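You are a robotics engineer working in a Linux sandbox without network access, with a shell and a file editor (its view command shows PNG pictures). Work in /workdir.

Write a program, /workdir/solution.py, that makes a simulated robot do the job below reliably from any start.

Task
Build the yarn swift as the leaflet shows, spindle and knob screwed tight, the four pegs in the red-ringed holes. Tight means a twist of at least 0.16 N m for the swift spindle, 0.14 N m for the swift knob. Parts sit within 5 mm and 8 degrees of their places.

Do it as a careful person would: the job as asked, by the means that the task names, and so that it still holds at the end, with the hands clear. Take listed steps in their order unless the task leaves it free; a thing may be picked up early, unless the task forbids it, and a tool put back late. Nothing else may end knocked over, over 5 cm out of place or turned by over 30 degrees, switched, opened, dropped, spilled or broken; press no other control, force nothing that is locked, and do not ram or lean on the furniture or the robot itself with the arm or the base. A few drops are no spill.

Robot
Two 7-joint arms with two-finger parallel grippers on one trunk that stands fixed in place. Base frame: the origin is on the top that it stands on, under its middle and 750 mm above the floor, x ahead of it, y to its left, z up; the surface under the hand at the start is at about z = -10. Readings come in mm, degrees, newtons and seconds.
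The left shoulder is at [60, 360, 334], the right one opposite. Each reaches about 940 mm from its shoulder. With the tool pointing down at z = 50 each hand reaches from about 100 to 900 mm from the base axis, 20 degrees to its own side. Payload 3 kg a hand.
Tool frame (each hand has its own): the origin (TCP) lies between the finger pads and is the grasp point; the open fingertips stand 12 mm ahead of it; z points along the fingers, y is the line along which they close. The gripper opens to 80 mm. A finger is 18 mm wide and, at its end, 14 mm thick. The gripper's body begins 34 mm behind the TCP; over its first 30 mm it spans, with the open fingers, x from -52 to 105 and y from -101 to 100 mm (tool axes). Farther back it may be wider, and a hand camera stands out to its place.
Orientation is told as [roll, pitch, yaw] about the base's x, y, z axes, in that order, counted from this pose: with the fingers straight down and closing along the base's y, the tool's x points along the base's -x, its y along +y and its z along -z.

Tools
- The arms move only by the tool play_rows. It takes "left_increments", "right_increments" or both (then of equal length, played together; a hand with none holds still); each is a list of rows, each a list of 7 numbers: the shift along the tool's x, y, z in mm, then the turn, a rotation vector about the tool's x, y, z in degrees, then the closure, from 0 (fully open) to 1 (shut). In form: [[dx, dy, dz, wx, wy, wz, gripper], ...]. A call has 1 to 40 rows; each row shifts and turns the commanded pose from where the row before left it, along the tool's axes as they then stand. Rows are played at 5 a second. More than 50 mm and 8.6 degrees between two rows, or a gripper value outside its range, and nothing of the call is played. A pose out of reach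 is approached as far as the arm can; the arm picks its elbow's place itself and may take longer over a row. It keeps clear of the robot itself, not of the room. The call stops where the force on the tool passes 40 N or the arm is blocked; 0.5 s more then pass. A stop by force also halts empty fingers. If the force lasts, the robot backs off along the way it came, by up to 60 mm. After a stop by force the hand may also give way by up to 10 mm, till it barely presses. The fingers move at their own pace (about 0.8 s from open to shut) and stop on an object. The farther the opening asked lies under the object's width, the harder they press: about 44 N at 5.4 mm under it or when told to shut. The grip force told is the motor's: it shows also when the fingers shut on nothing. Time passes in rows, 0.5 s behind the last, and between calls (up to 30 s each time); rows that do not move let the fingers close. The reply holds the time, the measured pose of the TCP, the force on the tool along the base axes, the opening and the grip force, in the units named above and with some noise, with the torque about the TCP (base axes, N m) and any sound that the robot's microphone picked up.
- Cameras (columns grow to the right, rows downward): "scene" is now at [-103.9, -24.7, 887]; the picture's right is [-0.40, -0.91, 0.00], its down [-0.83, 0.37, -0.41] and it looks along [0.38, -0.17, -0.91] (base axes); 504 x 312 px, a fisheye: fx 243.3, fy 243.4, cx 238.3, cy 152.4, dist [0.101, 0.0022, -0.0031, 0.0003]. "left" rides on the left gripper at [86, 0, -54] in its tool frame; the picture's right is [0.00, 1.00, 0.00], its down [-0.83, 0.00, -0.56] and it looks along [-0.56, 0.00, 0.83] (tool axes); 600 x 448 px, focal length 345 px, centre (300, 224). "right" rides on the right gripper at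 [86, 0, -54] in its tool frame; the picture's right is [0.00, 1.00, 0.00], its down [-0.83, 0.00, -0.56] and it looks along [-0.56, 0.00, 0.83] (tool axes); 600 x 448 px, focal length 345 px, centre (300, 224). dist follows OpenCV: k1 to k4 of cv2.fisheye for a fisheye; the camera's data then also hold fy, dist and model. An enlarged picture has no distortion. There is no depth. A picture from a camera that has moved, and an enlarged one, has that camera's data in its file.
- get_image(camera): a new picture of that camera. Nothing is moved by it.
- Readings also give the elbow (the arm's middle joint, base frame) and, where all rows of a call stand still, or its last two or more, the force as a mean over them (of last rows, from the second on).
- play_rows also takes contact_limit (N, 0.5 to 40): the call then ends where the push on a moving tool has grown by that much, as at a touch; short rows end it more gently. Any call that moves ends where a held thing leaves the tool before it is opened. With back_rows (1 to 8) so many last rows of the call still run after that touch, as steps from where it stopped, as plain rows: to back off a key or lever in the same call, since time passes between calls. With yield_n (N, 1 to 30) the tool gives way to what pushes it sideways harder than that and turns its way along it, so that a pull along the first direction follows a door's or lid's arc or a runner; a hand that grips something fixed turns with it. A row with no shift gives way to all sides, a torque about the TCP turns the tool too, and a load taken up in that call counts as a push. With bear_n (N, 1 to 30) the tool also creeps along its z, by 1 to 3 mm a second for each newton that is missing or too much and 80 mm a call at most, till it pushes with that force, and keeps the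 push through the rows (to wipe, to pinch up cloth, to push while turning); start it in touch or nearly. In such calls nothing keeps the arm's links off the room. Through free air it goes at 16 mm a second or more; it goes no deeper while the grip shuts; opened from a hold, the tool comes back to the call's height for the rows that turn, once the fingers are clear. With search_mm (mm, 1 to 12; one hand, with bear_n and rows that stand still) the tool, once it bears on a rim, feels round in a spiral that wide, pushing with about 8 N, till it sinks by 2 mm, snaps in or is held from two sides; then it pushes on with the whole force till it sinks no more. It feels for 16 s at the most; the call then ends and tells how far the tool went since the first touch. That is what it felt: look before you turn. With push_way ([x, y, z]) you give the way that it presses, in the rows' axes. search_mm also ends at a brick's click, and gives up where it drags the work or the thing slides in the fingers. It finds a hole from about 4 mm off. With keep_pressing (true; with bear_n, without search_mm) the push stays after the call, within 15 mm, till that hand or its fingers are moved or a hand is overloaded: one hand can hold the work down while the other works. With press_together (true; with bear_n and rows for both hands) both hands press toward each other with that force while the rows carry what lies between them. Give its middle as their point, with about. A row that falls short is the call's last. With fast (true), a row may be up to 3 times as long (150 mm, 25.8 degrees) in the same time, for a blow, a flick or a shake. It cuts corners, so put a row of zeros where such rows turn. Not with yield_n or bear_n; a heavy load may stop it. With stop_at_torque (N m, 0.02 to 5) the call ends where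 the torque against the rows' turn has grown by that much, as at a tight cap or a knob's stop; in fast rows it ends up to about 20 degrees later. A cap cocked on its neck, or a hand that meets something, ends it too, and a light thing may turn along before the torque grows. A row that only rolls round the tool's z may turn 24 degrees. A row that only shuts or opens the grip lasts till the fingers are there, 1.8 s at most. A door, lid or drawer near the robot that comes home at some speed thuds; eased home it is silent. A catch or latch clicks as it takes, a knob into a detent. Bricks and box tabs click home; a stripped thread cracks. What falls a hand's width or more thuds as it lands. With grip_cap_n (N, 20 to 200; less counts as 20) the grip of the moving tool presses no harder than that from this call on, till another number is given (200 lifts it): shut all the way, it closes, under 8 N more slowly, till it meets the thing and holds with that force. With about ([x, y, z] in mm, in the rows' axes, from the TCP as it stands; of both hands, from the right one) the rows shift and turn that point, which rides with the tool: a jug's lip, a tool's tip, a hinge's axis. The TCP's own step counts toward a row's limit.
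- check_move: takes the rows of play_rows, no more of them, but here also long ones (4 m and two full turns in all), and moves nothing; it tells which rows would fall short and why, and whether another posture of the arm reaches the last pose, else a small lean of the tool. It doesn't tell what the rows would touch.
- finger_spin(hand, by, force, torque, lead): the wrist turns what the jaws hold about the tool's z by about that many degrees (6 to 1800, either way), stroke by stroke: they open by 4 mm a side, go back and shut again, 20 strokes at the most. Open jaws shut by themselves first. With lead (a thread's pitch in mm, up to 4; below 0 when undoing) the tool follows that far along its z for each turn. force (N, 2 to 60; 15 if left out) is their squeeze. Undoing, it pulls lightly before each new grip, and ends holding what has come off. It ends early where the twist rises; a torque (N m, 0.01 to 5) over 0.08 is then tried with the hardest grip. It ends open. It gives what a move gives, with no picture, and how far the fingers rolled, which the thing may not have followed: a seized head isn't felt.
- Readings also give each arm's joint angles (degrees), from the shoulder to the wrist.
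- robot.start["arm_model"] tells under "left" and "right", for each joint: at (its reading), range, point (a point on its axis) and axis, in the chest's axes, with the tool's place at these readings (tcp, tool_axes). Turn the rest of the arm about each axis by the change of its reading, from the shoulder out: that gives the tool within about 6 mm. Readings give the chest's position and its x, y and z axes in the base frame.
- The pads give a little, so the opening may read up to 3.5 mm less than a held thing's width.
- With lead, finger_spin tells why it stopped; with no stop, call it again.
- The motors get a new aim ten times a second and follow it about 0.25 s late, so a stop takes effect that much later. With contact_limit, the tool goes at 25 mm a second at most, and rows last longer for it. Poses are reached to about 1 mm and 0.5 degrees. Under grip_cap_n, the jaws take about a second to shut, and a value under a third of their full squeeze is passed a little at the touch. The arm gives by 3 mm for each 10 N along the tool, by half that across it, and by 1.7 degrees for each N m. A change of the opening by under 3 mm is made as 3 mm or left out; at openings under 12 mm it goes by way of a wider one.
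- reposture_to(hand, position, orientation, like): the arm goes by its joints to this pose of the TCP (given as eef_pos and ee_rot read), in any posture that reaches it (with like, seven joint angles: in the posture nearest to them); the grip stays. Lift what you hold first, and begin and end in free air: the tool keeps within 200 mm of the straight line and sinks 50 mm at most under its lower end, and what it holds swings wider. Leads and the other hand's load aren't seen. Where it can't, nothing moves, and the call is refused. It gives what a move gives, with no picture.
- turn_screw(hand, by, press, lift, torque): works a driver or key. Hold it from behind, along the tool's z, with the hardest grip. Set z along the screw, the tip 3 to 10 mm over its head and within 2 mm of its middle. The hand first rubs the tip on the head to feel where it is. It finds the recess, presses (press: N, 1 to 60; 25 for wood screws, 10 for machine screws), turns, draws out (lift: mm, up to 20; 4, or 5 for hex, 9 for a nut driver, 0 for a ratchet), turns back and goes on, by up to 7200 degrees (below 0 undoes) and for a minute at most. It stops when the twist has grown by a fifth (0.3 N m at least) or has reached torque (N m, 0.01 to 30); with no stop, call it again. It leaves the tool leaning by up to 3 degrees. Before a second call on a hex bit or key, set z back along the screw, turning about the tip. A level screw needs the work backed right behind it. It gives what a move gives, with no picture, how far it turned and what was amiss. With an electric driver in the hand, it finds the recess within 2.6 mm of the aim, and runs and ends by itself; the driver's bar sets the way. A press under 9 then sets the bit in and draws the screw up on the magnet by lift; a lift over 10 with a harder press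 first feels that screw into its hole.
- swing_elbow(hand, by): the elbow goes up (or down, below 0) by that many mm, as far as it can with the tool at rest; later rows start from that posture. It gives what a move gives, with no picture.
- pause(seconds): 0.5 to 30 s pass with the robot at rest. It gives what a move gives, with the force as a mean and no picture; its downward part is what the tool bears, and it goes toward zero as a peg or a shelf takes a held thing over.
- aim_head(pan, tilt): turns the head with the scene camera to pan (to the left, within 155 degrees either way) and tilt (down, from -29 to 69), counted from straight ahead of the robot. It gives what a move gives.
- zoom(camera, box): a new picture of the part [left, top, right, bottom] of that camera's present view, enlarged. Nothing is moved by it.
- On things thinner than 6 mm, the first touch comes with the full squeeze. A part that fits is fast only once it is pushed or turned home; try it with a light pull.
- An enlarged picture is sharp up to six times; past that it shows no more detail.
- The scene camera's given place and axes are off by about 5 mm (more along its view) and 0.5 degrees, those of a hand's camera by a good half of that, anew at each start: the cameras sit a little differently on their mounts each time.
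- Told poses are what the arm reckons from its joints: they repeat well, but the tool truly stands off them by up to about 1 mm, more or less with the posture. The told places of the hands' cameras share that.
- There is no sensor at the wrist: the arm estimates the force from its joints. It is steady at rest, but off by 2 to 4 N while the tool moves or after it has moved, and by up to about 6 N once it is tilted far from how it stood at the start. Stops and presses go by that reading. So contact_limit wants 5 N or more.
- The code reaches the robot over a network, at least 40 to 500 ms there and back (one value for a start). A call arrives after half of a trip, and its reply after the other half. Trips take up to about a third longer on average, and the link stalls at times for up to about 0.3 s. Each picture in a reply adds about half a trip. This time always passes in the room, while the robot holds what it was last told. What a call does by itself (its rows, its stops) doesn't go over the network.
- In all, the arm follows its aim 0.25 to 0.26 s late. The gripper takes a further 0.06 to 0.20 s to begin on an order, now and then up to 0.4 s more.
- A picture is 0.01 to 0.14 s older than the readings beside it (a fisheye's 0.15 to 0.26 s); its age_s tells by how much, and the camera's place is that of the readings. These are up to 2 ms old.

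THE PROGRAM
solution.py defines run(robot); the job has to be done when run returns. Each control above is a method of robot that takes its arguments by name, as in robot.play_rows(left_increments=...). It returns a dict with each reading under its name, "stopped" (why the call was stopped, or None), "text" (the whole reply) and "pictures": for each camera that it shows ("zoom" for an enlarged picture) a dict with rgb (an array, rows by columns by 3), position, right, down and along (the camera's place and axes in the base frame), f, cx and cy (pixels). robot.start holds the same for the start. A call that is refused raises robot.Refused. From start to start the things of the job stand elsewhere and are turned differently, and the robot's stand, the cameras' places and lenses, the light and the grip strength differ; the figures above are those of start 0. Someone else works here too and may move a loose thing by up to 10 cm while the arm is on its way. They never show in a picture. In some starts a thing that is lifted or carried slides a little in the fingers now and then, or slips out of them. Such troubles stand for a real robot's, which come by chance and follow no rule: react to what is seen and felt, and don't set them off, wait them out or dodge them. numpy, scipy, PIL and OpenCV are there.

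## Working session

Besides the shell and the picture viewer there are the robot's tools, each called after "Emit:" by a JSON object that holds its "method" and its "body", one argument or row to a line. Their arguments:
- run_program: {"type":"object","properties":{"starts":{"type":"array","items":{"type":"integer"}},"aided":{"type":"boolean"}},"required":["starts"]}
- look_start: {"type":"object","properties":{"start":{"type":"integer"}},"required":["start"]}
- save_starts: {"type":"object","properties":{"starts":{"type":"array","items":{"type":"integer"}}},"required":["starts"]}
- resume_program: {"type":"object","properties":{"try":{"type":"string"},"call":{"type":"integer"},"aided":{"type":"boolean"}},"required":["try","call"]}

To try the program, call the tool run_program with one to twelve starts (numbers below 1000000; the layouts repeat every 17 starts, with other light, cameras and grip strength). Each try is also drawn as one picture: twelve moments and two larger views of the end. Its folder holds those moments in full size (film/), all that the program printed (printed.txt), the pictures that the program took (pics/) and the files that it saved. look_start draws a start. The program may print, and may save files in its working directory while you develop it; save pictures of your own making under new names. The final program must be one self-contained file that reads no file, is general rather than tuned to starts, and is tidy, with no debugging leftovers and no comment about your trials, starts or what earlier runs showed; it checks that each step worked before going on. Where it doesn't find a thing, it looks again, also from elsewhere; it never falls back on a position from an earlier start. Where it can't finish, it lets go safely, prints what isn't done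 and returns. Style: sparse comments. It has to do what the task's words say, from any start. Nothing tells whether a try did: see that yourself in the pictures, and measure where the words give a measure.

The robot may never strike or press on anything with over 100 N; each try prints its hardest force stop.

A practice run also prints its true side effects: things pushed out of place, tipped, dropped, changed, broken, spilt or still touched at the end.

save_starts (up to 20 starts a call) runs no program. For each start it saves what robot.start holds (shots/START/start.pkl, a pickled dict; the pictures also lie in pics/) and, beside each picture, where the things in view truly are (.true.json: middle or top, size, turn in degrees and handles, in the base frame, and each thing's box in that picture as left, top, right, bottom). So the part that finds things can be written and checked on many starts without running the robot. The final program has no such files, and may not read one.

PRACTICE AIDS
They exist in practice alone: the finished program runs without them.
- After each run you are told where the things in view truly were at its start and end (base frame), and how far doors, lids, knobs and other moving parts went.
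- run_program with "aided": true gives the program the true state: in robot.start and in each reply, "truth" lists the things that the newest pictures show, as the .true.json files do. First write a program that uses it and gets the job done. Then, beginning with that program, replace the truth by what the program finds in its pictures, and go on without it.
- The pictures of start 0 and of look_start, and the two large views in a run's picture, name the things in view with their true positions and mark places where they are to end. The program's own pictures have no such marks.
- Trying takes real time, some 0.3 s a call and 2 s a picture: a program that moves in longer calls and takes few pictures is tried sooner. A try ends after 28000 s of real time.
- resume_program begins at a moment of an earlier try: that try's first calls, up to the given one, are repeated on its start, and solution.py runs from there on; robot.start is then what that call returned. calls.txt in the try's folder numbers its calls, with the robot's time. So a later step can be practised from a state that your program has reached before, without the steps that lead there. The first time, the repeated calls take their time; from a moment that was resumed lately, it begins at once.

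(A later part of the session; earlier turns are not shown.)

```bash
cd /workdir && cat src/p3_vision.py
```

```text
# ---------------------------------------------------------------- seeing

class View:
    """One undistorted picture with its camera, and the solids that may hide things in it."""

    def __init__(self, picture, correction=np.eye(4), blockers=()):
        self.pose = correction @ frame(picture['position'], picture['along'], np.array(picture['right']))
        self.f, self.middle = picture['f'], np.array([picture['cx'], picture['cy']]) - .5
        mix = np.array([[.33, .33, .33], [.8, -.8, 0], [.3, .3, -.6]], np.float32)
        colours = picture['rgb'].astype(np.float32) @ mix.T
        self.colours = colours / (np.median(colours[..., 0]) / 2 + 55)
        self.size = np.array(colours.shape[1::-1])
        self.blockers, self.fields = list(blockers), {}

    @property
    def eye(self):
        return self.pose[:3, 3]

    def pixels(self, points, pose=None):
        p = carry(inv(self.pose if pose is None else pose), points)
        return self.middle + self.f * p[..., :2] / np.maximum(p[..., 2:], 1)

    def frames(self, points, margin=3):
        uv = self.pixels(points)
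        return ((uv > margin) & (uv < self.size - 1 - margin)).all(-1)

    def pixel_size(self, point):
        return max(dot(point - self.eye, self.pose[:3, 2]), 40) / self.f

    def normals(self, edges):
        along = self.pixels(edges[:, :3] + .1 * edges[:, 3:]) - self.pixels(edges[:, :3])
        return unit(along[:, ::-1] * [1, -1])

    def sample(self, pixels, sigma):
        """The blurred colours at an array of pixels."""
        flat = pixels.reshape(-1, 2)
        low = np.clip(flat.min(0) - 3 * sigma - 1, 0, self.size - 2).astype(int)
        high = np.clip(flat.max(0) + 3 * sigma + 2, low + 2, self.size).astype(int)
        patch = cv2.GaussianBlur(self.colours[low[1]:high[1], low[0]:high[0]], (0, 0), sigma)
        grid = np.float32(pixels - low).reshape(-1, *pixels.shape[-2:])
        return cv2.remap(patch, grid, None, cv2.INTER_LINEAR, borderMode=cv2.BORDER_REPLICATE).reshape(*pixels.shape[:-1], 3)

    def field(self, spread):
        """The direction of the edges round each pixel, as a vector of twice their angle."""
        spread = 2 ** (round(2 * np.log2(spread)) / 2)
        if spread not in self.fields:
            sigma, uu, vv, uv = max(.7, spread / 3), 0, 0, 0
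            for channel in cv2.split(self.colours):
                smooth = cv2.GaussianBlur(channel, (0, 0), sigma)
                du, dv = (cv2.Sobel(smooth, -1, *way, scale=sigma / 8) for way in ((1, 0), (0, 1)))
                uu, vv, uv = uu + du * du, vv + dv * dv, uv + du * dv
            field = np.dstack([uu - vv, 2 * uv]) / (uu + vv + .02 ** 2 + 3 * np.median(uu + vv))[..., None]
            self.fields = dict([*self.fields.items()][-2:])
            self.fields[spread] = cv2.GaussianBlur(field, (0, 0), spread)
        return self.fields[spread]

    def hides(self, points, solids):
        way, hidden = unit(self.eye - points), np.zeros(len(points), bool)
        far, t = .8 * norm(self.eye - points, axis=1), np.full(len(points), 1.5)
        for _ in range(24):
            room = solid_distance(points + way * np.minimum(t, far)[:, None], solids)
            hidden |= room < -.3
            t += np.maximum(room, 1.5 + .02 * t)
        return hidden

    def expected_edges(self, thing, solids, move=np.eye(4)):
        edges = thing.edges(self.eye, np.clip(7 * self.pixel_size(thing.spot), 1, 4), move)
        edges = edges[self.frames(edges[:, :3])]
        return edges[~self.hides(edges[:, :3], self.blockers + solids)] if len(edges) else edges

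    def colour(self, points):
        """Median brightness, redness and yellowness at those of the points that are in the picture."""
        points = points[self.frames(points)]
        return np.median(self.sample(self.pixels(points), 1), axis=0) if len(points) else np.zeros(3)

    def nearest_edges(self, edges, reach):
        """For each expected edge point: how far aside a real edge runs, and how clear that is."""
        step = max(1., reach / 6)
        offsets = np.arange(-int(reach / step) - 2, int(reach / step) + 3) * step
        normal = self.normals(edges)[:, None]
        spots = self.pixels(edges[:, :3])[:, None] + normal * offsets[:, None]
        along = 1.5 * step * normal[..., ::-1] * [1, -1]
        left, middle, right = self.sample(np.stack([spots - along, spots, spots + along]), .7 * step)
        strip = (left + middle + right) / 3
        slope = norm(strip[:, 2:] - strip[:, :-2], axis=-1) / 2
        before, peak, after = slope[:, :-2], slope[:, 1:-1], slope[:, 2:]
        sharp = (peak >= before) & (peak > after) & (peak > norm(right - left, axis=-1)[:, 2:-2] / 2)
        aside = offsets[2:-2] + step * (after - before) / np.maximum(2 * (2 * peak - before - after), 1e-6)
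        best = np.arange(len(edges)), (sharp * np.sqrt(peak) * np.exp(-(offsets[2:-2] / reach) ** 2)).argmax(1)
        clear = (sharp * peak ** 2 / (peak ** 2 + .018 ** 2))[best]
        return np.where(clear > 0, aside[best], 0), clear


def ring_and_wood(view, holes, scale):
    """The colours just round some holes and a little farther out."""
    return [view.colour(np.vstack([hole + circle(radius * scale, 0, 3)[:, :3] for hole in holes])) for radius in (8.2, 13)]


def redness(view, hole, scale):
    ring, wood = ring_and_wood(view, [hole], scale)
    return (ring[1] - ring[2]) / (ring[0] + .2) - (wood[1] - wood[2]) / (wood[0] + .2)


def paleness(view, bar):
    ring, wood = ring_and_wood(view, [bar.at(x, 0, Bar.THICK) for x in (-Bar.RINGED, Bar.RINGED)], bar.scale)
    return (wood[0] + .05) / (ring[0] + .05)


def nudge(pivot, x):
    """A small move (shift, rotation vector and perhaps growth) given in the frame `pivot`."""
    return pivot @ shift(x[:3]) @ spin(x[3:6]) @ np.diag([1 + sum(x[6:])] * 3 + [1]) @ inv(pivot)


def solve(observe, spread, reach):
    """Finds the numbers x, expected at 0 +- spread, that lay the model's edges on the pictures' edges.

    observe(x) lists (view, edges, project), where project(x) gives those edges' pixels.
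    Returns x and the share of the expected edges that was seen.
    """
    spread = np.array(spread, float)
    free, x = np.flatnonzero(spread), np.zeros(len(spread))
    for window in reach * np.array([1, .7, .45, .25, .1, 0]):
        terms = []
        for view, edges, project in observe(x):
            if len(edges) < 6:
                continue
            size = view.pixel_size(edges[:, :3].mean(0))
            pixels = max(window / size, 2.5, .6 / size)
            aside, clear = view.nearest_edges(edges, pixels)
            normal, here = view.normals(edges), project(x)
            J = np.stack([dot(project(x + .001 * np.eye(len(x))[i]) - here, normal) / .001 for i in free], 1)
            terms.append(np.column_stack([aside, clear, np.full(len(edges), pixels / 3.5),
                                          np.full(len(edges), min(1, 40 / len(edges))), J]))
        if not terms:
            return x, 0.
        terms = np.vstack(terms)
        (aside, clear, noise, share), J = terms.T[:4], terms[:, 4:]
        miss = aside / 2
        for _ in range(5):
            weight = share * clear / (noise ** 2 + miss ** 2)
            step = np.linalg.solve((J.T * weight) @ J + np.diag(spread[free] ** -2),
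                                   (J.T * weight) @ aside - x[free] / spread[free] ** 2)
            miss = aside - J @ step
        x[free] += step
    return x, float((clear * np.exp(-(miss / noise / 1.6) ** 2)).sum() / (len(miss) + 6))


def fit(view, things, spread, reach, pivot, solids=(), starts=(np.eye(4),)):
    """The move that lays the things on their picture, and its score.

    spread is the doubt in their shift and turn about `pivot`, after one of the starting moves; solids may hide them.
    """
    def attempt(start):
        def observe(x):
            move = start @ nudge(pivot, x)
            edges = np.vstack([view.expected_edges(thing, [*solids] + place_solids(
                move, [solid for other in things if other is not thing for solid in other.solids()]), move) for thing in things])
            yield view, edges, lambda y: view.pixels(carry(start @ nudge(pivot, y) @ inv(move), edges[:, :3]))

        x, score = solve(observe, spread, reach)
        return start @ nudge(pivot, x), score

    return max(map(attempt, starts), key=lambda result: result[1])


def search(view, thing, turns, spots, slack, count, axis=Z):
    """The most promising moves of a thing, from the origin to one of the spots and by one of the turns."""
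    best, which = np.full(len(spots), -1.), np.zeros(len(spots))
    tiles = np.unique(np.floor(spots[:, :2] / (.2 * view.eye[2] + 15 * slack)), axis=0, return_inverse=True)[1].ravel()
    for members in (np.flatnonzero(tiles == i) for i in np.unique(tiles)):
        middle = spots[members].mean(0)
        moves = np.float32((spots[members] - middle) @ view.pose[:3, :3])
        field = view.field(slack / view.pixel_size(middle + thing.spot))
        for turn in turns:
            edges = thing.edges(view.eye, 2.5 * slack, shift(middle) @ spin(axis, turn))
            edges = edges[::max(1, len(edges) // 50)]
            if not len(edges):
                continue
            p = np.float32(carry(inv(view.pose), edges[:, :3]))
            zoom = np.float32(view.f) / np.maximum(p[:, 2] + moves[:, 2:], 1)
            u, v = ((p[:, i] + moves[:, i:i + 1]) * zoom + np.float32(view.middle[i]) for i in (0, 1))
            nu, nv = view.normals(edges).T
            wanted = np.float32(np.stack([nu * nu - nv * nv, 2 * nu * nv], 1))
            wanted -= .85 * wanted.mean(0)  # so that mere parallel lines count for little
            score = cv2.remap(field, u, v, cv2.INTER_LINEAR).reshape(len(members), -1) @ wanted.ravel() / norm(wanted, axis=1).sum()
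            better = score > best[members]
            best[members[better]], which[members[better]] = score[better], turn
    return peaks(best, which, spots, 5 * slack, count, axis)


def peaks(scores, turns, spots, apart, count, axis=Z):
    found = []
    while len(found) < count and len(scores) and scores.max() > .03:
        i = scores.argmax()
        found.append(shift(spots[i]) @ spin(axis, turns[i]))
        scores[norm(spots - spots[i], axis=1) < apart] = -1
    return found


def search_plan(view, marking, rectangles, height, pitch, turns, count):
    """The poses in which weighted rectangles best match what `marking` marks in a plan of the table."""
    grid, matches = np.mgrid[-500:1300:pitch, -1300:1300:pitch, :1][..., 0].T + height * Z, []
    plan = np.float32(marking(view.sample(view.pixels(grid), pitch / 2.5), grid))
    for turn in turns:
        kernel = np.zeros((201, 201), np.float32)
        for x, y, weight in rectangles:
            corners = carry(spin(Z, turn), [(x, y, 0), (-x, y, 0), (-x, -y, 0), (x, -y, 0)])
            cv2.polylines(kernel, [np.int32(corners[:, :2] / pitch + 100.5)], True, weight)
        matches.append(cv2.filter2D(plan, -1, kernel / kernel[kernel > 0].sum(), borderType=cv2.BORDER_CONSTANT).ravel())
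    return peaks(np.max(matches, 0), turns[np.argmax(matches, 0)], grid.reshape(-1, 3), 80, count)


def find_top(view):
    """The pose of the table's top, told by the reddish band that runs round it."""
    def bands(plan, _):
        return np.minimum(5 * cv2.morphologyEx(plan[..., 1] / (plan[..., 0] + .3), cv2.MORPH_TOPHAT, np.ones((6, 6))), 1)
    rims = [(*(TOP[:2] - inset), weight) for inset, weight in ((4, .6), (14, 1), (24, 1), (34, .6), (74, -2), (-36, -1))]
    for top in search_plan(view, bands, rims, 0, 10, np.arange(-66, 67, 1.5), 1):
        return top
    raise Setback('the table was not found')


def find_streaks(view, height, scale, free):
    """The poses in which something of an arm's size stands out from the free part of the table."""
    def streaks(plan, grid):
        plan = np.uint8(np.clip(100 * plan + [0, 100, 100], 0, 255))
        return np.minimum(norm(np.float32(plan) - cv2.medianBlur(plan, 25), axis=-1) / 25, 1) * free(grid)
    rectangles = [(185 * scale, 2, 1), (185 * scale, 8, 1), (210 * scale, 45, -1)]
    return search_plan(view, streaks, rectangles, height, 6, np.arange(0, 180, 3), 3)
```

```bash
cd /workdir && cat src/p4_kinematics.py src/p5_arm.py
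```

```text
# ---------------------------------------------------------------- the robot's body

SIDES = {'left': 1, 'right': -1}
LOWEST = np.array([-164, -99, -164, 6, -164, -33, -209.])
HIGHEST = np.array([164, 99, 164, 174, 164, 179, 119.])
STROKE = {1: (100., -190.), -1: (-190., 100.)}
REST = np.array([50., -45, 0, 95, 0, 130, -45])
UPPER_ARM, ELBOW, FOREARM, WRIST, HAND = 316., 82.5, 384., 88., 207.
FIXTURES = [drum(55, -20, 75), brick((-30, -32, 75), (80, 32, 135)), drum(70, 800, 1000, x=-135),
            (spin(Y, -12.5) @ shift(0, 0, 460), np.array([0, 0, 460]), 38)]
for _y in (-360, 360):
    FIXTURES += [brick((-100, _y - 95, -20), (150, _y + 95, 5)), drum(64, 0, 390, 60, _y),
                 brick((-25, _y - 5, 0), (60, _y + 5, 130), 70)]
# What each arm's own control keeps it out of: the two bases and the mast.
KEEP_OUT = {side: [brick((-25, 360 * side, 0), (60, 360 * side, 160), 102), drum(107.5, 0, 165, 60, -360 * side),
                   brick((-25, -360 * side, 0), (60, -360 * side, 160), 102),
                   (spin(Y, -12.5) @ shift(0, 0, 620), np.array([0, 0, 300]), 62)] for side in (1, -1)}
# A ball is a middle, a radius and the room wanted round it.
HAND_BALLS = np.array(
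    [(0, y, z, 21, 25) for y in range(-81, 82, 27) for z in (-55, -78)]
    + [(-34, 0, -66, 21, 25), (48, 0, -66, 22, 25), (87, 0, -58, 27, 25)]
    + [(0, y, -125, 30, 25) for y in (-55, 55)] + [(0, 0, z, 48, 30) for z in (-130, -175, -225)], float)
LINK_BALLS = 10
ROLLING_BALLS = np.array([(87 * np.cos(a), 87 * np.sin(a), -62, 29, 35) for a in np.radians(range(0, 360, 24))])


def finger_balls(gap):
    return np.array([(0, side * (gap / 2 + out), z, r, 10) for side in (-1, 1)
                     for out, z, r in ((7, 4, 8.5), (9, -10, 10.5), (13, -25, 13))])


def finger_solids(gap):
    return [brick((-x, side * (gap / 2 + out) - out, low), (x, side * (gap / 2 + out) + out, high))
            for side in (-1, 1) for x, out, low, high in ((9.5, 7.7, -6, 12.7), (10, 10, -18, -6), (11, 14, -45, -18))]


def pad_edges(gap):
    """The edges of the dark finger pads that the hand's camera sees, in the tool's frame."""
    lines = [((8.8, 2, 9.6), (8.8, 8, 9.6)), ((8.8, 9.36, -4), (8.8, 9.36, 8)), ((8.8, 2, -5.46), (8.8, 6, -5.46)),
             ((7, 8.17, -5.46), (-7, 8.17, -5.46)), ((-8.7, 1.5, -5.46), (-8.7, 6.5, -5.46))]
    return np.vstack([stroke(*(np.add(line, (0, gap / 2, 0)) * (1, side, 1)), .6) for line in lines for side in (-1, 1)])


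def place_balls(T, balls):
    middles = carry(T, balls[:, :3])
    return np.concatenate([middles, np.broadcast_to(balls[:, 3:], middles.shape[:-1] + (2,))], -1)


def ball_solids(balls):
    return [drum(r, z - .8 * r, z + .8 * r, x, y) for x, y, z, r, _ in balls]


def ball_distance(balls, others):
    """Room between each ball's middle and the nearest of the other balls."""
    return (norm(balls[..., :, None, :3] - others[..., None, :, :3], axis=-1) - others[..., None, :, 3]).min(-1)


def outward(point):
    """The level direction away from the nearer shoulder."""
    return unit(np.array([point[0] - 60, point[1] - np.copysign(360, point[1]), 0]))


def turned(v, axis, angle):
    a = np.radians(angle)[:, None]
    return v * np.cos(a) + np.cross(axis, v) * np.sin(a) + axis * dot(axis, v)[:, None] * (1 - np.cos(a))


def signed_angle(a, b, axis):
    return np.degrees(np.arctan2(dot(np.cross(a, b), axis), dot(a, b)))


class Linkage:
    """Kinematics of one arm, for many postures at once."""

    def __init__(self, side):
        self.shoulder = np.array([60., 360. * side, 334.])
        self.sense = np.array([-side, 1] * 3 + [-side], float)

    def chain(self, q):
        """A point on each joint's axis, the axes, and the tool's pose."""
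        q = np.atleast_2d(q) * self.sense
        axes = [np.tile(Y, (len(q), 1)), np.tile(Z, (len(q), 1))]
        for angle in q.T:
            axes.append(turned(axes[-2], axes[-1], angle))
        _, a1, a2, a3, a4, a5, a6, z, y = axes
        shoulder = self.shoulder + 0 * a1
        elbow = shoulder + UPPER_ARM * a3 + ELBOW * np.cross(a4, a3)
        wrist = elbow + FOREARM * a5 - ELBOW * np.cross(a4, a5)
        flange = wrist - WRIST * np.cross(a6, z)
        tool = np.tile(np.eye(4), (len(q), 1, 1))
        tool[:, :3] = np.stack([np.cross(y, z), y, z, flange + HAND * z], -1)
        return (np.stack([shoulder] * 3 + [elbow, wrist, wrist, flange], 1),
                np.stack([a1, a2, a3, a4, a5, a6, z], 1), tool)

    def balls(self, q):
        """Balls that cover the links, the shoulder's two first, and the tool's pose."""
        points, axes, tool = self.chain(q)
        joint, along, offset, radius = np.array([
            (0, 1, -65, 60), (0, 1, 65, 60), (0, 2, 220, 62), (3, 3, -45, 62), (3, 3, 45, 62),
            (4, 4, -290, 62), (4, 4, -210, 62), (4, 4, -130, 62), (4, 5, -50, 55), (4, 5, 50, 55)]).T
        middle = points[:, joint] + axes[:, along] * offset[:, None]
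        return np.dstack([middle, radius + 0 * middle[..., 0], 40 + 0 * middle[..., 0]]), tool

    def postures(self, T, step=2.):
        """All postures that put the tool at T, stepping through the last joint."""
        q7 = np.tile(np.arange(LOWEST[6], HIGHEST[6], step) * self.sense[6], 2)
        branch = np.repeat([1, -1], len(q7) // 2)
        x, y, z, p = T[:3].T
        cos, sin = np.cos(np.radians(q7))[:, None], np.sin(np.radians(q7))[:, None]
        x6, a6 = cos * x - sin * y, sin * x + cos * y
        span = p - HAND * z + WRIST * x6 - self.shoulder
        a, b = UPPER_ARM * FOREARM - ELBOW ** 2, (UPPER_ARM + FOREARM) * ELBOW
        with np.errstate(invalid='ignore'):
            stretch = (dot(span, span) - UPPER_ARM ** 2 - FOREARM ** 2) / 2 - ELBOW ** 2
            q4 = np.arctan2(b, a) + np.arccos(stretch / np.hypot(a, b))
            cos, sin = np.cos(q4)[:, None], np.sin(q4)[:, None]
            ahead = UPPER_ARM * cos + ELBOW * sin + FOREARM
            q6 = np.arctan2(-dot(span, x6), span @ z) + branch * np.arccos(
                ahead[:, 0] / np.hypot(dot(span, x6), span @ z))
        a5 = np.cos(q6)[:, None] * z - np.sin(q6)[:, None] * x6
        across = (span - ahead * a5) / (ELBOW * cos - UPPER_ARM * sin - ELBOW)
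        a4, a3 = np.cross(a5, across), cos * a5 - sin * across
        found = []
        for way in (1, -1):
            q1 = np.arctan2(way * a3[:, 1], way * a3[:, 0])
            a2 = np.stack([-np.sin(q1), np.cos(q1), 0 * q1], 1)
            found.append(np.stack([
                np.degrees(q1), way * np.degrees(np.arccos(np.clip(a3[:, 2], -1, 1))),
                signed_angle(a2, a4, a3), np.degrees(q4), signed_angle(a4, a6, a5),
                (np.degrees(q6) + 90) % 360 - 90, q7], 1))
        q = np.vstack(found) * self.sense
        return q[((q > LOWEST) & (q < HIGHEST)).all(1)]

    def follow(self, q, T):
        """The postures after a short move of the tool to T, and by how much they miss it."""
        for _ in range(3):
            points, axes, tool = self.chain(q)
            miss = np.hstack([(T[:3, 3] - tool[:, :3, 3]) / 300, np.radians(rotvec(T @ inv(tool)))])
            J = np.dstack([np.cross(axes, tool[:, None, :3, 3] - points) / 300, axes])
            step = J @ np.linalg.solve(np.swapaxes(J, 1, 2) @ J + 1e-4 * np.eye(6), miss[..., None])
            q = q + np.degrees(step[..., 0]) * self.sense
        return q, norm(miss, axis=1) * 300


def strain(q):
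    """How awkward a posture is: elbow swung aside, or joints near their ends."""
    room = np.minimum(q - LOWEST, HIGHEST - q) - [6, 6, 6, 3, 6, 6, 6]
    cost = abs(q) @ [.02, 0, .15, 0, .1, 0, 0] + 12 * (np.clip(1 - room / [25, 15, 25, 8, 25, 20, 25], 0, 1) ** 2).sum(-1)
    return cost + .15 * np.maximum(abs(q[..., 0]) - 100, 0) + np.where(room.min(-1) < 0, np.inf, 0)


# ---------------------------------------------------------------- one arm

def shortest_way(postures, passable):
    """Indices that lead from the first posture to the second, or None; legs are only checked when needed."""
    length, checked = norm((postures[:, None] - postures) * [1, 1, 1, 1, .6, .6, .3], axis=-1) + 15, set()
    while True:
        before = dijkstra(length, indices=0, return_predecessors=True)[1]
        if before[1] < 0:
            return None
        way = [1]
        while way[0]:
            way.insert(0, before[way[0]])
        legs = set(zip(way, way[1:])) - checked
        if not legs:
            return way
        checked |= legs
        for i, j in legs:
            if not passable(postures[i], postures[j]):
                length[i, j] = length[j, i] = np.inf


class Arm:
    def __init__(self, cell, name):
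        self.cell, self.name, self.side = cell, name, SIDES[name]
        self.linkage = Linkage(self.side)
        self.closure = float(np.clip(1 - self.gap / 80, 0, 1))
        self.load, self.hold, self.grip = None, None, None
        self.trail, self.barred, self.last_route = [], [], []
        picture = cell.robot.start['pictures'][name]
        self.lens = {key: picture[key] for key in ('f', 'cx', 'cy')}
        self.size = np.array(picture['rgb'].shape[1::-1])
        self.mount = inv(self.tool) @ frame(picture['position'], picture['along'], np.array(picture['right']))
        self.mount_error = np.eye(4)

    def reading(self, key):
        return np.array(self.cell.readings[f'{self.name}_{key}'], float)

    @property
    def other(self):
        return next(arm for arm in self.cell.arms if arm is not self)

    @property
    def joints(self):
        return self.reading('joint angles')

    @property
    def gap(self):
        return float(self.reading('finger_gap'))

    @property
    def tool(self):
        turn = Rotation.from_euler('xyz', self.reading('ee_rot'), degrees=True)
        return shift(self.reading('eef_pos')) @ spin(turn.as_rotvec(degrees=True)) @ DOWN

    @property
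    def gripping(self):
        return self.closure == 1 and self.gap > 4

    @property
    def keep_out(self):
        return [(pose, half, radius - min(3 * self.cell.setbacks, 15)) for pose, half, radius in KEEP_OUT[self.side]]

    def tool_balls(self):
        load = [place_balls(self.hold, self.load.balls())] if self.load else []
        return np.vstack([HAND_BALLS, finger_balls(self.gap), *load])

    def body(self, q=None):
        links, tool = self.linkage.balls(self.joints if q is None else q)
        return np.vstack([links[0], place_balls(tool[0], self.tool_balls())])

    # planning

    def crowding(self, q, carried, solids, other):
        """For each posture and ball: 0 with all the room it wants, 1 at a touch."""
        links, tool = self.linkage.balls(q)
        balls = np.hstack([links[:, 2:], place_balls(tool, carried)])
        room = np.minimum(solid_distance(balls[..., :3], solids), ball_distance(balls, other) - 10)
        first, last = links.shape[1] - 2, links.shape[1] - 2 + len(HAND_BALLS)
        room[:, first:] = np.minimum(room[:, first:], ball_distance(balls[:, first:], links[:, :3]) - 15)
        room[:, :last] = np.minimum(room[:, :last], balls[:, :last, 2] - self.cell.table)
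        return np.maximum(1 - (room - balls[..., 3]) / balls[..., 4], 0)

    def reach(self, path, gap, solids, limit=np.inf, other=None, rolling=False):
        """The cost of running the tool through the poses of `path`, and the posture to begin in."""
        carried, solids = np.vstack([HAND_BALLS, finger_balls(gap)] + [ROLLING_BALLS] * rolling), solids + self.keep_out
        poses = [path[-1]] + [T for a, b in zip(path[::-1], path[-2::-1]) for T in between(a, b, 40, 20)[1:]]
        balls = place_balls(np.array(poses), carried)
        if (solid_distance(balls[..., :3], solids) - balls[..., 3] < .1 * balls[..., 4]).any():
            return np.inf, None
        q = self.linkage.postures(path[-1])
        q = q[np.argsort(strain(q))]
        q = q[np.unique(np.round(q[:, [0, 2]] / 25), axis=0, return_index=True)[1]] if len(q) else q
        q = q[np.argsort(strain(q))][:8]
        q = q[strain(q) < limit]
        if not len(q):
            return np.inf, None
        track, cost = [q], strain(q)
        for T in poses[1:]:
            q, miss = self.linkage.follow(q, T)
            swing = abs(q - track[-1]).max(1)
            cost = np.maximum(cost, strain(q) + np.where((miss < .5) & (swing < 30), 0, np.inf))
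            track.append(q)
        other = self.other.body(REST) if other is None else other
        crowding = self.crowding(np.vstack(track), carried, solids, other).reshape(len(track), len(q), -1).max(0)
        cost = cost + 10 * (crowding ** 2).sum(1) + np.where(crowding.max(1) < .9, 0, np.inf)
        return cost.min() + 40 * sum(near(T, old, 60, 20) for T in path for old in self.barred), q[cost.argmin()]

    def route(self, goal, floor, avoid):
        """Postures that lead to `goal` through free air."""
        carried, solids, other = self.tool_balls(), self.cell.solids() + self.keep_out, self.other.body()
        nodes = [self.joints, goal]
        for q, slant in itertools.product(nodes[:2], (0, 1)):
            T = self.linkage.chain(q)[2][0]
            for distance in (40, 80, 120, 160, 200, 240):
                q = self.linkage.follow(np.atleast_2d(q), shift(distance * unit(Z + slant * outward(T[:3, 3]))) @ T)[0][0]
                nodes.append(q)
        for q1, (q2, q4), share in itertools.product(range(-30, 91, 30), ((-35, 138), (-10, 118), (-25, 110)), (0, .5, 1)):
            nodes.append([q1, q2, 0, q4, 0, 180 - q2 - q4, goal[6] + share * (self.joints[6] - goal[6])])

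        def tightness(track):
            balls = place_balls(self.linkage.chain(track)[2], carried)
            depth = floor - (balls[..., 2] - balls[..., 3]).min(1)
            return np.column_stack([self.crowding(track, carried, solids, other), depth / 60])

        def passable(a, b):
            track = np.linspace(a, b, 2 + int(abs(a - b).max() / 3))
            return all(abs(track - q).max(1).min() > 4 for q in avoid) and (tightness(track) <= allowed).all()

        nodes, dice = np.array([*nodes, *self.last_route]), np.random.default_rng(0)
        allowed = np.maximum(tightness(nodes[:2]).max(0) + .05, .3)
        for scatter in (12, 25, 50, 0):
            usable = np.isfinite(strain(nodes)) & (tightness(nodes) <= allowed).all(1)
            nodes = nodes[usable | (np.arange(len(nodes)) < 2)]
            way = shortest_way(nodes, passable)
            if way:
                return nodes[way]
            nodes = np.vstack([nodes, *(nodes[:2, None] + dice.normal(0, scatter, (2, 60, 7)))])
        raise Setback(f'no free way for the {self.name} arm')

    # moving

    def travel(self, goal):
        """Goes to a posture, above all that stands on the table."""
        self.retreat()
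        self.barred.append(self.linkage.chain(goal)[2][0])
        avoid = []
        for _ in range(3):
            way = self.route(goal, self.cell.floor, avoid)
            steps = [q for a, b in zip(way, way[1:]) for q in np.linspace(a, b, 2 + int(abs(a - b)[:6].max() / 45))[1:]]
            for q in steps:
                if not self.reposture(q):
                    avoid.append((self.joints + q) / 2)
                    break
            else:
                self.barred.pop()
                self.last_route = way
                self.play([[0] * 6])
                return
        raise Setback(f'the {self.name} arm found no way')

    def reposture(self, q):
        T = self.linkage.chain(q)[2][0]
        angles = Rotation.from_matrix((T @ DOWN)[:3, :3]).as_euler('xyz', degrees=True)
        try:
            reply = self.cell.call('reposture_to', hand=self.name, position=T[:3, 3].tolist(),
                                   orientation=angles.tolist(), like=q.tolist())
        except self.cell.robot.Refused:
            return False
        if reply['stopped']:
            raise Setback(f'the {self.name} arm was stopped on its way')
        return abs(self.joints - q).max() < 25

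    @property
    def parked(self):
        return abs(self.joints - REST).max() < 6

    def park(self):
        if not self.parked:
            self.travel(REST)

    def visit(self, goal):
        self.other.park()
        self.travel(goal)

    def play(self, rows, **options):
        """Plays rows of shift and turn at the present closure; tells why they stopped, if they did."""
        rows = [[*map(float, row), self.closure] for row in rows]
        for first in range(0, len(rows), 40):
            reply = self.cell.call('play_rows', **{f'{self.name}_increments': rows[first:first + 40]}, **options)
            if reply['stopped']:
                return reply['stopped']
        return None

    def move(self, goal, step=30., **options):
        """Moves the tool in a straight line."""
        return self.trace(between(self.tool, goal, step, 7), **options)

    def trace(self, poses, **options):
        steps = [inv(a) @ b for a, b in zip(poses, poses[1:])]
        return self.play([[*T[:3, 3], *rotvec(T)] for T in steps] + [[0] * 6], **options)

    def go(self, goal, touch=10., exact=False):
        """Moves through air that should be free, and makes sure of arriving."""
        for _ in range(3):
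            if near(self.tool, goal, *((.2, .15) if exact else (1.5, 1))):
                return
            start = self.tool
            if self.move(goal, contact_limit=touch):
                self.move(shift(unit(start[:3, 3] - goal[:3, 3]) * 10) @ self.tool)
                break
        if not near(self.tool, goal, 2, 1.5):
            self.barred.append(goal)
            raise Setback(f'the {self.name} hand did not get through')

    def lower(self, goal, force):
        """Moves slowly down to a pose, or till something keeps on bearing the tool; tells how far short it stays."""
        short = np.inf
        while True:
            stopped = self.move(goal, 1.5, contact_limit=force)
            before, short = short, self.tool[2, 3] - goal[2, 3]
            if not stopped or short < 1.5 or short > before - .7:
                return min(short, before)

    def rise(self, height):
        self.move(shift(0, 0, height) @ self.tool)

    def retreat(self):
        """Goes back through the points that were marked on the way in."""
        while self.trail:
            self.move(shift(self.trail.pop() - self.tool[:3, 3]) @ self.tool, 15)

    def roll(self, angle, sink=0., **options):
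        """Turns the tool clockwise about its own axis."""
        count = 1 + int(abs(angle) / 22)
        return self.play([[0, 0, sink / count, 0, 0, angle / count]] * count, **options)

    def wind(self, reading):
        self.roll(self.side * (self.joints[6] - reading))

    @property
    def roll_left(self):
        return self.side * (self.joints[6] - STROKE[self.side][1])

    def turn_about(self, point, angle, sink=0.):
        """Turns the tool clockwise about the upright line through a point."""
        self.trace([shift(point - t * sink * Z) @ spin(Z, -t * angle) @ shift(-point) @ self.tool
                    for t in np.linspace(0, 1, 2 + int(abs(angle) / 8))])

    def open(self, gap):
        self.closure = float(np.clip(1 - gap / 80, 0, 1))
        self.play([[0] * 6] * 2)

    def shut(self, cap=200.):
        self.closure = 1.
        self.play([[0] * 6] * 3, grip_cap_n=cap)

    # looking

    def faces(self, point):
        p = carry(inv(self.tool @ self.mount), point)
        return (abs(p[:2]) < .9 * p[2] * self.size / 2 / self.lens['f']).all()

    def look(self, points=None, margin=15.):
        """A picture from the hand's camera, enlarged on the given points."""
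        tool = self.tool
        box = np.array([[0, 0], self.size])
        if points is not None:
            p = carry(inv(tool @ self.mount), np.atleast_2d(points))
            depth = np.maximum(p[:, 2:], 30)
            uv = [self.lens['cx'], self.lens['cy']] + self.lens['f'] * (p[:, :2] + margin * np.array([[[-1]], [[1]]])) / depth
            low, high = np.clip(uv.min((0, 1)), 0, self.size), np.clip(uv.max((0, 1)), 0, self.size)
            half = self.size / 2 * max(((high - low) / self.size).max(), .22)
            middle = np.clip((low + high) / 2, half, self.size - half)
            box = np.array([middle - half, middle + half])
        picture = self.cell.call('zoom', camera=self.name, box=np.round(box).astype(int).ravel().tolist())['pictures']['zoom']
        links = np.vstack([self.body()[:5], self.other.body()[:LINK_BALLS + len(HAND_BALLS)]])
        fingers = [solid for arm in self.cell.arms for solid in place_solids(arm.tool, finger_solids(arm.gap))]
        return View(picture, tool @ self.mount_error @ inv(tool), FIXTURES + fingers + ball_solids(links))


def adjust_mount(foot, sights, lens, gap):
    """Fits the foot and the error of a hand camera's mount to pictures of the foot and, last, of the finger pads.

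    The unknowns: the foot's move (7), the mount's error (6) and the arm's drift at the far height (2).
    """
    def observe(x, start, chosen):
        for tool, view, far in chosen:
            def move(y):
                y = y + start
                subject = tool if far is None else shift(*(far * y[13:]), 0) @ nudge(foot.pose, y[:7])
                return inv(nudge(tool @ shift(lens), y[7:13])) @ subject
            edges = carry_edges(move(x), pad_edges(gap)) if far is None else view.expected_edges(foot, [], move(x))
            yield view, edges, lambda y: view.pixels(carry(move(y) @ inv(move(x)), edges[:, :3]))

    def improve(start, chosen, spread, reach):
        x, score = solve(lambda x: observe(x, start, chosen), spread, reach)
        return start + x, score

    x, spread = np.zeros(15), [15, 15, 8, 0, 0, 0, .03, 3, 3, 3, .25, .25, .25, .5, .5]
    for reach in (20, 8, 4):
        x, _ = improve(x, sights[:-1], spread, reach)
    both = np.concatenate([sights[0][0][:3, 2], np.eye(15)[9, 3:]])
    x, _ = max((improve(x + depth * both, sights[-1:], [0] * 7 + [1] * 3 + [0] * 5, 2) for depth in range(-12, 13, 2)),
               key=lambda option: option[1])
    for reach in (3, 1.5):
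        x, score = improve(x, sights, spread, reach)
    return foot.moved(nudge(foot.pose, x[:7]), score), nudge(shift(lens), x[7:13])
```

```bash
cd /workdir && cat src/p6_cell.py
```

```text
# ---------------------------------------------------------------- the robot and what it knows

AREA = np.array([(-200., -900.), (850., 900.)])
# The table stands in a corner of the room.
WALLS = [brick((TOP[0] - 20, -2000, -500), (900, 2000, 2000)), brick((-900, -1500, -500), (900, -TOP[1] - 250, 2000))]
LIKELY, SURE = .36, .47


class Cell:
    def __init__(self, robot):
        self.robot, self.readings = robot, robot.start
        self.things, self.built, self.stands, self.mirages = [], [], [], []
        self.lost, self.top, self.walls = {}, None, []
        self.table, self.scale, self.floor = -5., 1., 300.
        self.head_error, self.setbacks = np.eye(4), 0
        self.arms = [Arm(self, name) for name in SIDES]

    def call(self, name, **arguments):
        reply = getattr(self.robot, name)(**arguments)
        if 'left_eef_pos' in reply:
            self.readings = reply
            for arm in self.arms:
                if arm.load:
                    arm.load.pose = arm.tool @ arm.hold
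        return reply

    def seen_solids(self, skip=()):
        return FIXTURES + [solid for thing in self.things if thing not in skip for solid in thing.solids()]

    def solids(self, skip=()):
        return self.seen_solids([*skip] + [arm.load for arm in self.arms]) + self.stands + self.walls

    def on_table(self, points, margin=0.):
        return (abs(carry(inv(self.top), points)) < TOP - margin)[..., :2].all(-1)

    def park(self):
        for arm in sorted(self.arms, key=lambda arm: -arm.side * arm.tool[1, 3]):
            arm.park()

    def overview(self):
        """The table from the head, put together from enlarged pictures."""
        self.park()
        self.call('aim_head', pan=0, tilt=68)
        whole = self.call('get_image', camera='scene')['pictures']['scene']
        size, middle = np.array(whole['rgb'].shape[1::-1]), np.array([whole['cx'], whole['cy']])
        boxes = [(-.9, -.7, .9, .45)] + [(u - .28, v - .19, u + .28, v + .19) for u in (-.5, .5, 0) for v in (.2, -.15)]
        picture = dict(whole, f=850., cx=850., cy=650., rgb=np.zeros((1050, 1700, 3), np.uint8))
        for box in boxes:
            box = np.clip(middle + whole['f'] * np.reshape(box, (2, 2)), 0, size)
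            part = self.call('zoom', camera='scene', box=np.round(box).astype(int).ravel().tolist())['pictures']['zoom']
            k = picture['f'] / part['f']
            warp = np.array([[k, 0, picture['cx'] - .5 - k * (part['cx'] - .5)], [0, k, picture['cy'] - .5 - k * (part['cy'] - .5)]])
            cv2.warpAffine(part['rgb'], warp, (1700, 1050), picture['rgb'], cv2.INTER_LINEAR, cv2.BORDER_TRANSPARENT)
        return View(picture, self.head_error, [solid for arm in self.arms for solid in ball_solids(arm.body())])

    def vantage(self, point, distance):
        """The arm and the posture that suit best for a look at a point."""
        best, solids = (np.inf, None, None), self.solids()
        around = [solid for solid in solids if solid_distance(point, [solid]) > 0]
        for slant, turn, arm in itertools.product((25, 12, 40), range(0, 360, 45), self.arms):
            extra = .3 * abs(slant - 25) + 3 * arm.parked
            camera = shift(point) @ spin(Z, turn) @ DOWN @ spin(Y, -slant) @ shift(0, 0, -distance) @ spin(Z, 90)
            if extra < best[0] and solid_distance(np.linspace(point, camera[:3, 3], 40)[4:], around).min() > 12:
                cost, q = arm.reach([camera @ inv(arm.mount)], 80, solids, best[0] - extra)
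                best = cheapest([best, (cost + extra, arm, q)])
        return best[1:]

    def peer(self, point, distance):
        """Aims a hand's camera at a point; returns that arm, or None where neither can."""
        for _ in range(3):
            arm, q = self.vantage(point, distance)
            with suppress(Setback):
                if arm:
                    arm.visit(q)
                return arm
        return None

    def outlooks(self, spots=()):
        """Pictures of the table: from a hand at the given spots, from the head, then piece by piece from the hands."""
        def glances(points):
            for point in points:
                arm = self.peer(np.append(point[:2], self.table + 50), 420)
                if arm:
                    yield arm.look()

        yield from glances(spots)
        view = self.overview()
        if self.top is None:
            self.top = find_top(view)
            self.walls = place_solids(self.top, WALLS)
        yield view
        yield from glances(carry(self.top, [(x, y, 0) for y in (0, -430, 430) for x in (150, -200)]))

    def refine(self, view, thing, solids, reach):
        """A copy of a loose thing, moved to where it fits the picture best."""
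        fallen = thing.form in ('peg', 'washer') or thing.kind == 'knob' and lean(thing.pose) > 45
        rise, tip = (4, 6) if fallen else (.4, 1 if thing.kind in ('peg', 'leaflet') else .1)
        growth = 0 if self.built else .05
        pivot = shift(*thing.middle[:2], self.table if growth else thing.spot[2])
        return thing.moved(*fit(view, [thing], [reach * 2, reach * 2, rise, tip, tip, 4, growth], reach, pivot, solids))

    def candidates(self, view, kind, rest, solids, area=AREA, count=10):
        """The likeliest places of a kind of thing that rests in a given way, the best first."""
        form, T, step, slack = rest
        coarse, spots = (np.mgrid[area[0, 0]:area[1, 0]:pitch, area[0, 1]:area[1, 1]:pitch, :1].reshape(3, -1).T
                         + self.table * Z for pitch in (20, 1.3 * slack))
        coarse = coarse[self.on_table(coarse, 35) & view.frames(coarse, -20)] + 12 * Z
        seen = cKDTree(coarse[~view.hides(coarse + unit(view.eye - coarse) * 15, view.blockers + solids), :2])
        thing = Thing(kind, form, scaled(T, self.scale), self.scale)

        def free(points):
            return (seen.query(points[..., :2], distance_upper_bound=25)[0] < 25) & self.on_table(points, 45)

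        spots = spots[free(spots)]
        if not thing.is_bar:
            moves = search(view, thing, np.arange(0, 360, step), spots, slack, count)
        elif lean(T) < 45:
            rings = [T[:3, 3] for T in search(view, Thing('ring', 'ring', np.eye(4), self.scale), [0], spots, 2., 40)]
            rings.sort(key=lambda ring: -redness(view, ring + 22 * self.scale * Z, self.scale))
            moves = [T for ring in rings[:count // 2]
                     for T in search(view, thing, np.arange(0, 360, step), ring[None], slack, 1)]
        else:
            streaks = find_streaks(view, self.table + 18, self.scale, lambda grid: free(grid) & (solid_distance(grid, solids) > 8))
            moves = [move for T in streaks for turn in range(0, 360, step) for move in search(
                view, thing, heading(T[:3, 0]) + turn + np.arange(-8, 9), spots[norm(spots - T[:3, 3], axis=1) < 70], slack, 4)]
        sizes = (.95, 1, 1.05) if not self.built else (1,)
        found = [self.refine(view, thing.moved(move * [size, size, size, 1]), solids, 2 * slack)
                 for move in moves for size in sizes]
        for guess in found:
            edges = guess.edges(view.eye, 6)[:, :3]
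            shown = view.frames(edges) & ~view.hides(edges, view.blockers + solids)
            others = solids if form in STANDS else solids + self.stands
            apart = solid_distance(guess.middle, others) > 7 and (solid_distance(edges, others) < -3).sum() < .15 * len(edges)
            guess.score *= apart and self.on_table(guess.middle, 35) and shown.mean() ** .4
        return sorted((guess for guess in found if guess.score > LIKELY), key=lambda guess: -guess.score)

    def track(self, arm, thing):
        """Brings a loose thing's pose up to date with the hand's camera; returns the picture if it was seen."""
        solids, guesses = self.seen_solids([thing]), [thing]
        for guess in guesses:
            view = arm.look(guess.spine, 45)
            found = self.refine(view, guess, solids, 7)
            if found.score > SURE:
                thing.form, thing.pose, thing.score = found.form, found.pose, found.score
                return view
            if guess is thing:
                area = thing.middle[:2] + [[-270], [270]]
                guesses += self.guesses(arm.look(thing.middle, 190), thing.kind, RESTS[thing.kind], solids, area, 6)[:2]
        return None

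    def guesses(self, view, kind, rests, solids, area=AREA, count=10):
        found = [(guess.score + .1 * (rest is RESTS[kind][0]) - norm(guess.middle - self.lost.get(kind, guess.middle)) / 2500, guess)
                 for rest in rests for guess in self.candidates(view, kind, rest, solids, area, count)]
        return [guess for _, guess in sorted(found, key=lambda entry: -entry[0])]

    def discover(self, view, kind, rests):
        """A thing of this kind that the picture suggests and a close look bears out, and the arm that looked."""
        tried = 0
        for guess in self.guesses(view, kind, rests, self.seen_solids()):
            if tried < 2 and not any(old.form == guess.form and norm(old.middle - guess.middle) < 30 for old in self.mirages):
                tried += 1
                self.mirages.append(guess)
                arm = self.peer(guess.middle, 300)
                close = arm and self.track(arm, guess)
                if close:
                    guess.paleness = paleness(close, guess)
                    return self.mirages.pop(), arm
        return None, None

    def survey(self, kinds):
        """Looks for those of the listed things whose places are not known."""
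        views, fresh = [], self.outlooks([*self.lost.values()])

        def pictures():
            yield from list(views)
            for view in fresh:
                views.append(view)
                yield view

        for count, kind in enumerate(kinds, 1):
            if len(self.every(kind)) != kinds[:count].count(kind) - 1:
                continue
            rounds = [RESTS[kind]] if kind in self.lost else [RESTS[kind][:1], RESTS[kind]]
            for view, rests in ((view, rests) for rests in rounds for view in pictures()):
                thing, arm = self.discover(view, kind, rests)
                if thing:
                    self.things.append(thing)
                    self.stands = [stand for stand in self.stands if norm(stand[0][:2, 3] - thing.spot[:2]) > 8]
                    self.lost.pop(kind, None)
                    if kind in kinds[count:]:
                        views.insert(0, arm.look())
                    break

    def leave_stand(self, thing):
        self.stands += place_solids(thing.pose, STANDS.get(thing.form, []), thing.scale)
        thing.form = thing.kind

    def forget(self, thing):
        self.leave_stand(thing)
        self.things.remove(thing)
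        self.lost[thing.kind] = thing.middle
        self.mirages = []

    def every(self, kind):
        return [thing for thing in self.things if thing.kind == kind]

    def orient(self):
        """Finds the leaflet and the foot; the foot tells the kit's size, the table's height and the cameras' errors."""
        self.things, self.head_error, sighted = [], np.eye(4), {}
        for view in self.outlooks():
            for kind in [kind for kind in ('leaflet', 'foot') if kind not in sighted]:
                for guess in self.candidates(view, kind, RESTS[kind][0], self.seen_solids())[:1]:
                    if guess.score > SURE:
                        self.things.append(guess)
                        sighted[kind] = view.eye
            if len(sighted) == 2:
                break
        if 'foot' not in sighted:
            raise Setback('the foot was not found')
        foot, eye = self.every('foot')[0], sighted['foot']
        measures = [measure for measure in (self.calibrate(arm, foot) for arm in self.arms) if measure]
        if not measures:
            raise Setback('the foot is out of reach')
        self.table, self.scale = np.mean([(measure.spot[2], measure.scale) for measure in measures], axis=0)
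        seen = eye + (foot.spot - eye) * self.scale / foot.scale
        foot.pose, foot.scale = shift(*measures[-1].spot[:2], self.table), self.scale
        if eye[2] > 750:
            self.head_error = shift(foot.spot - seen)
        self.built, self.floor = [foot], self.table + 140

    def calibrate(self, arm, foot):
        """Measures the foot and how the hand's camera really sits, from two heights and four rolls of the wrist."""
        top = foot.at(0, 0, 70)
        options = []
        for slant, turn, roll in itertools.product((0, 12, 24, -15, -30), (0, -40, 40), (0, 180)):
            aim = shift(top) @ spin(Z, heading(top - arm.linkage.shoulder) + turn) @ spin(Y, slant) @ spin(Z, roll) @ DOWN
            cost, q = arm.reach([aim @ shift(0, 0, -230), aim @ shift(0, 0, -80)], 24, self.solids(), rolling=True)
            options.append((cost + .2 * abs(slant), q))
        cost, q = min(options, key=lambda option: option[0])
        if cost == np.inf:
            return None
        arm.mount_error = np.eye(4)
        arm.open(24)
        arm.visit(np.append(q[:6], 90))
        foot, sights = self.refine(arm.look(foot.middle, 130), foot, [], 24), []
        if foot.score < SURE:
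            raise Setback('the foot is not where it was seen')
        for far, reading in ((1, 90), (1, -90), (0, -180), (0, 0)):
            arm.wind(reading)
            if len(sights) == 2:
                arm.go(arm.tool @ shift(0, 0, 150), 15)
            arm.play([[0] * 6])
            sights.append((arm.tool, arm.look(foot.middle, 105), far))
        sights.append((arm.tool, arm.look(carry(arm.tool, pad_edges(arm.gap)[:, :3]), 12), None))
        foot, arm.mount_error = adjust_mount(foot, sights, arm.mount[:3, 3], arm.gap)
        if foot.score < SURE:
            raise Setback(f'the {arm.name} camera could not be set true')
        return foot
```

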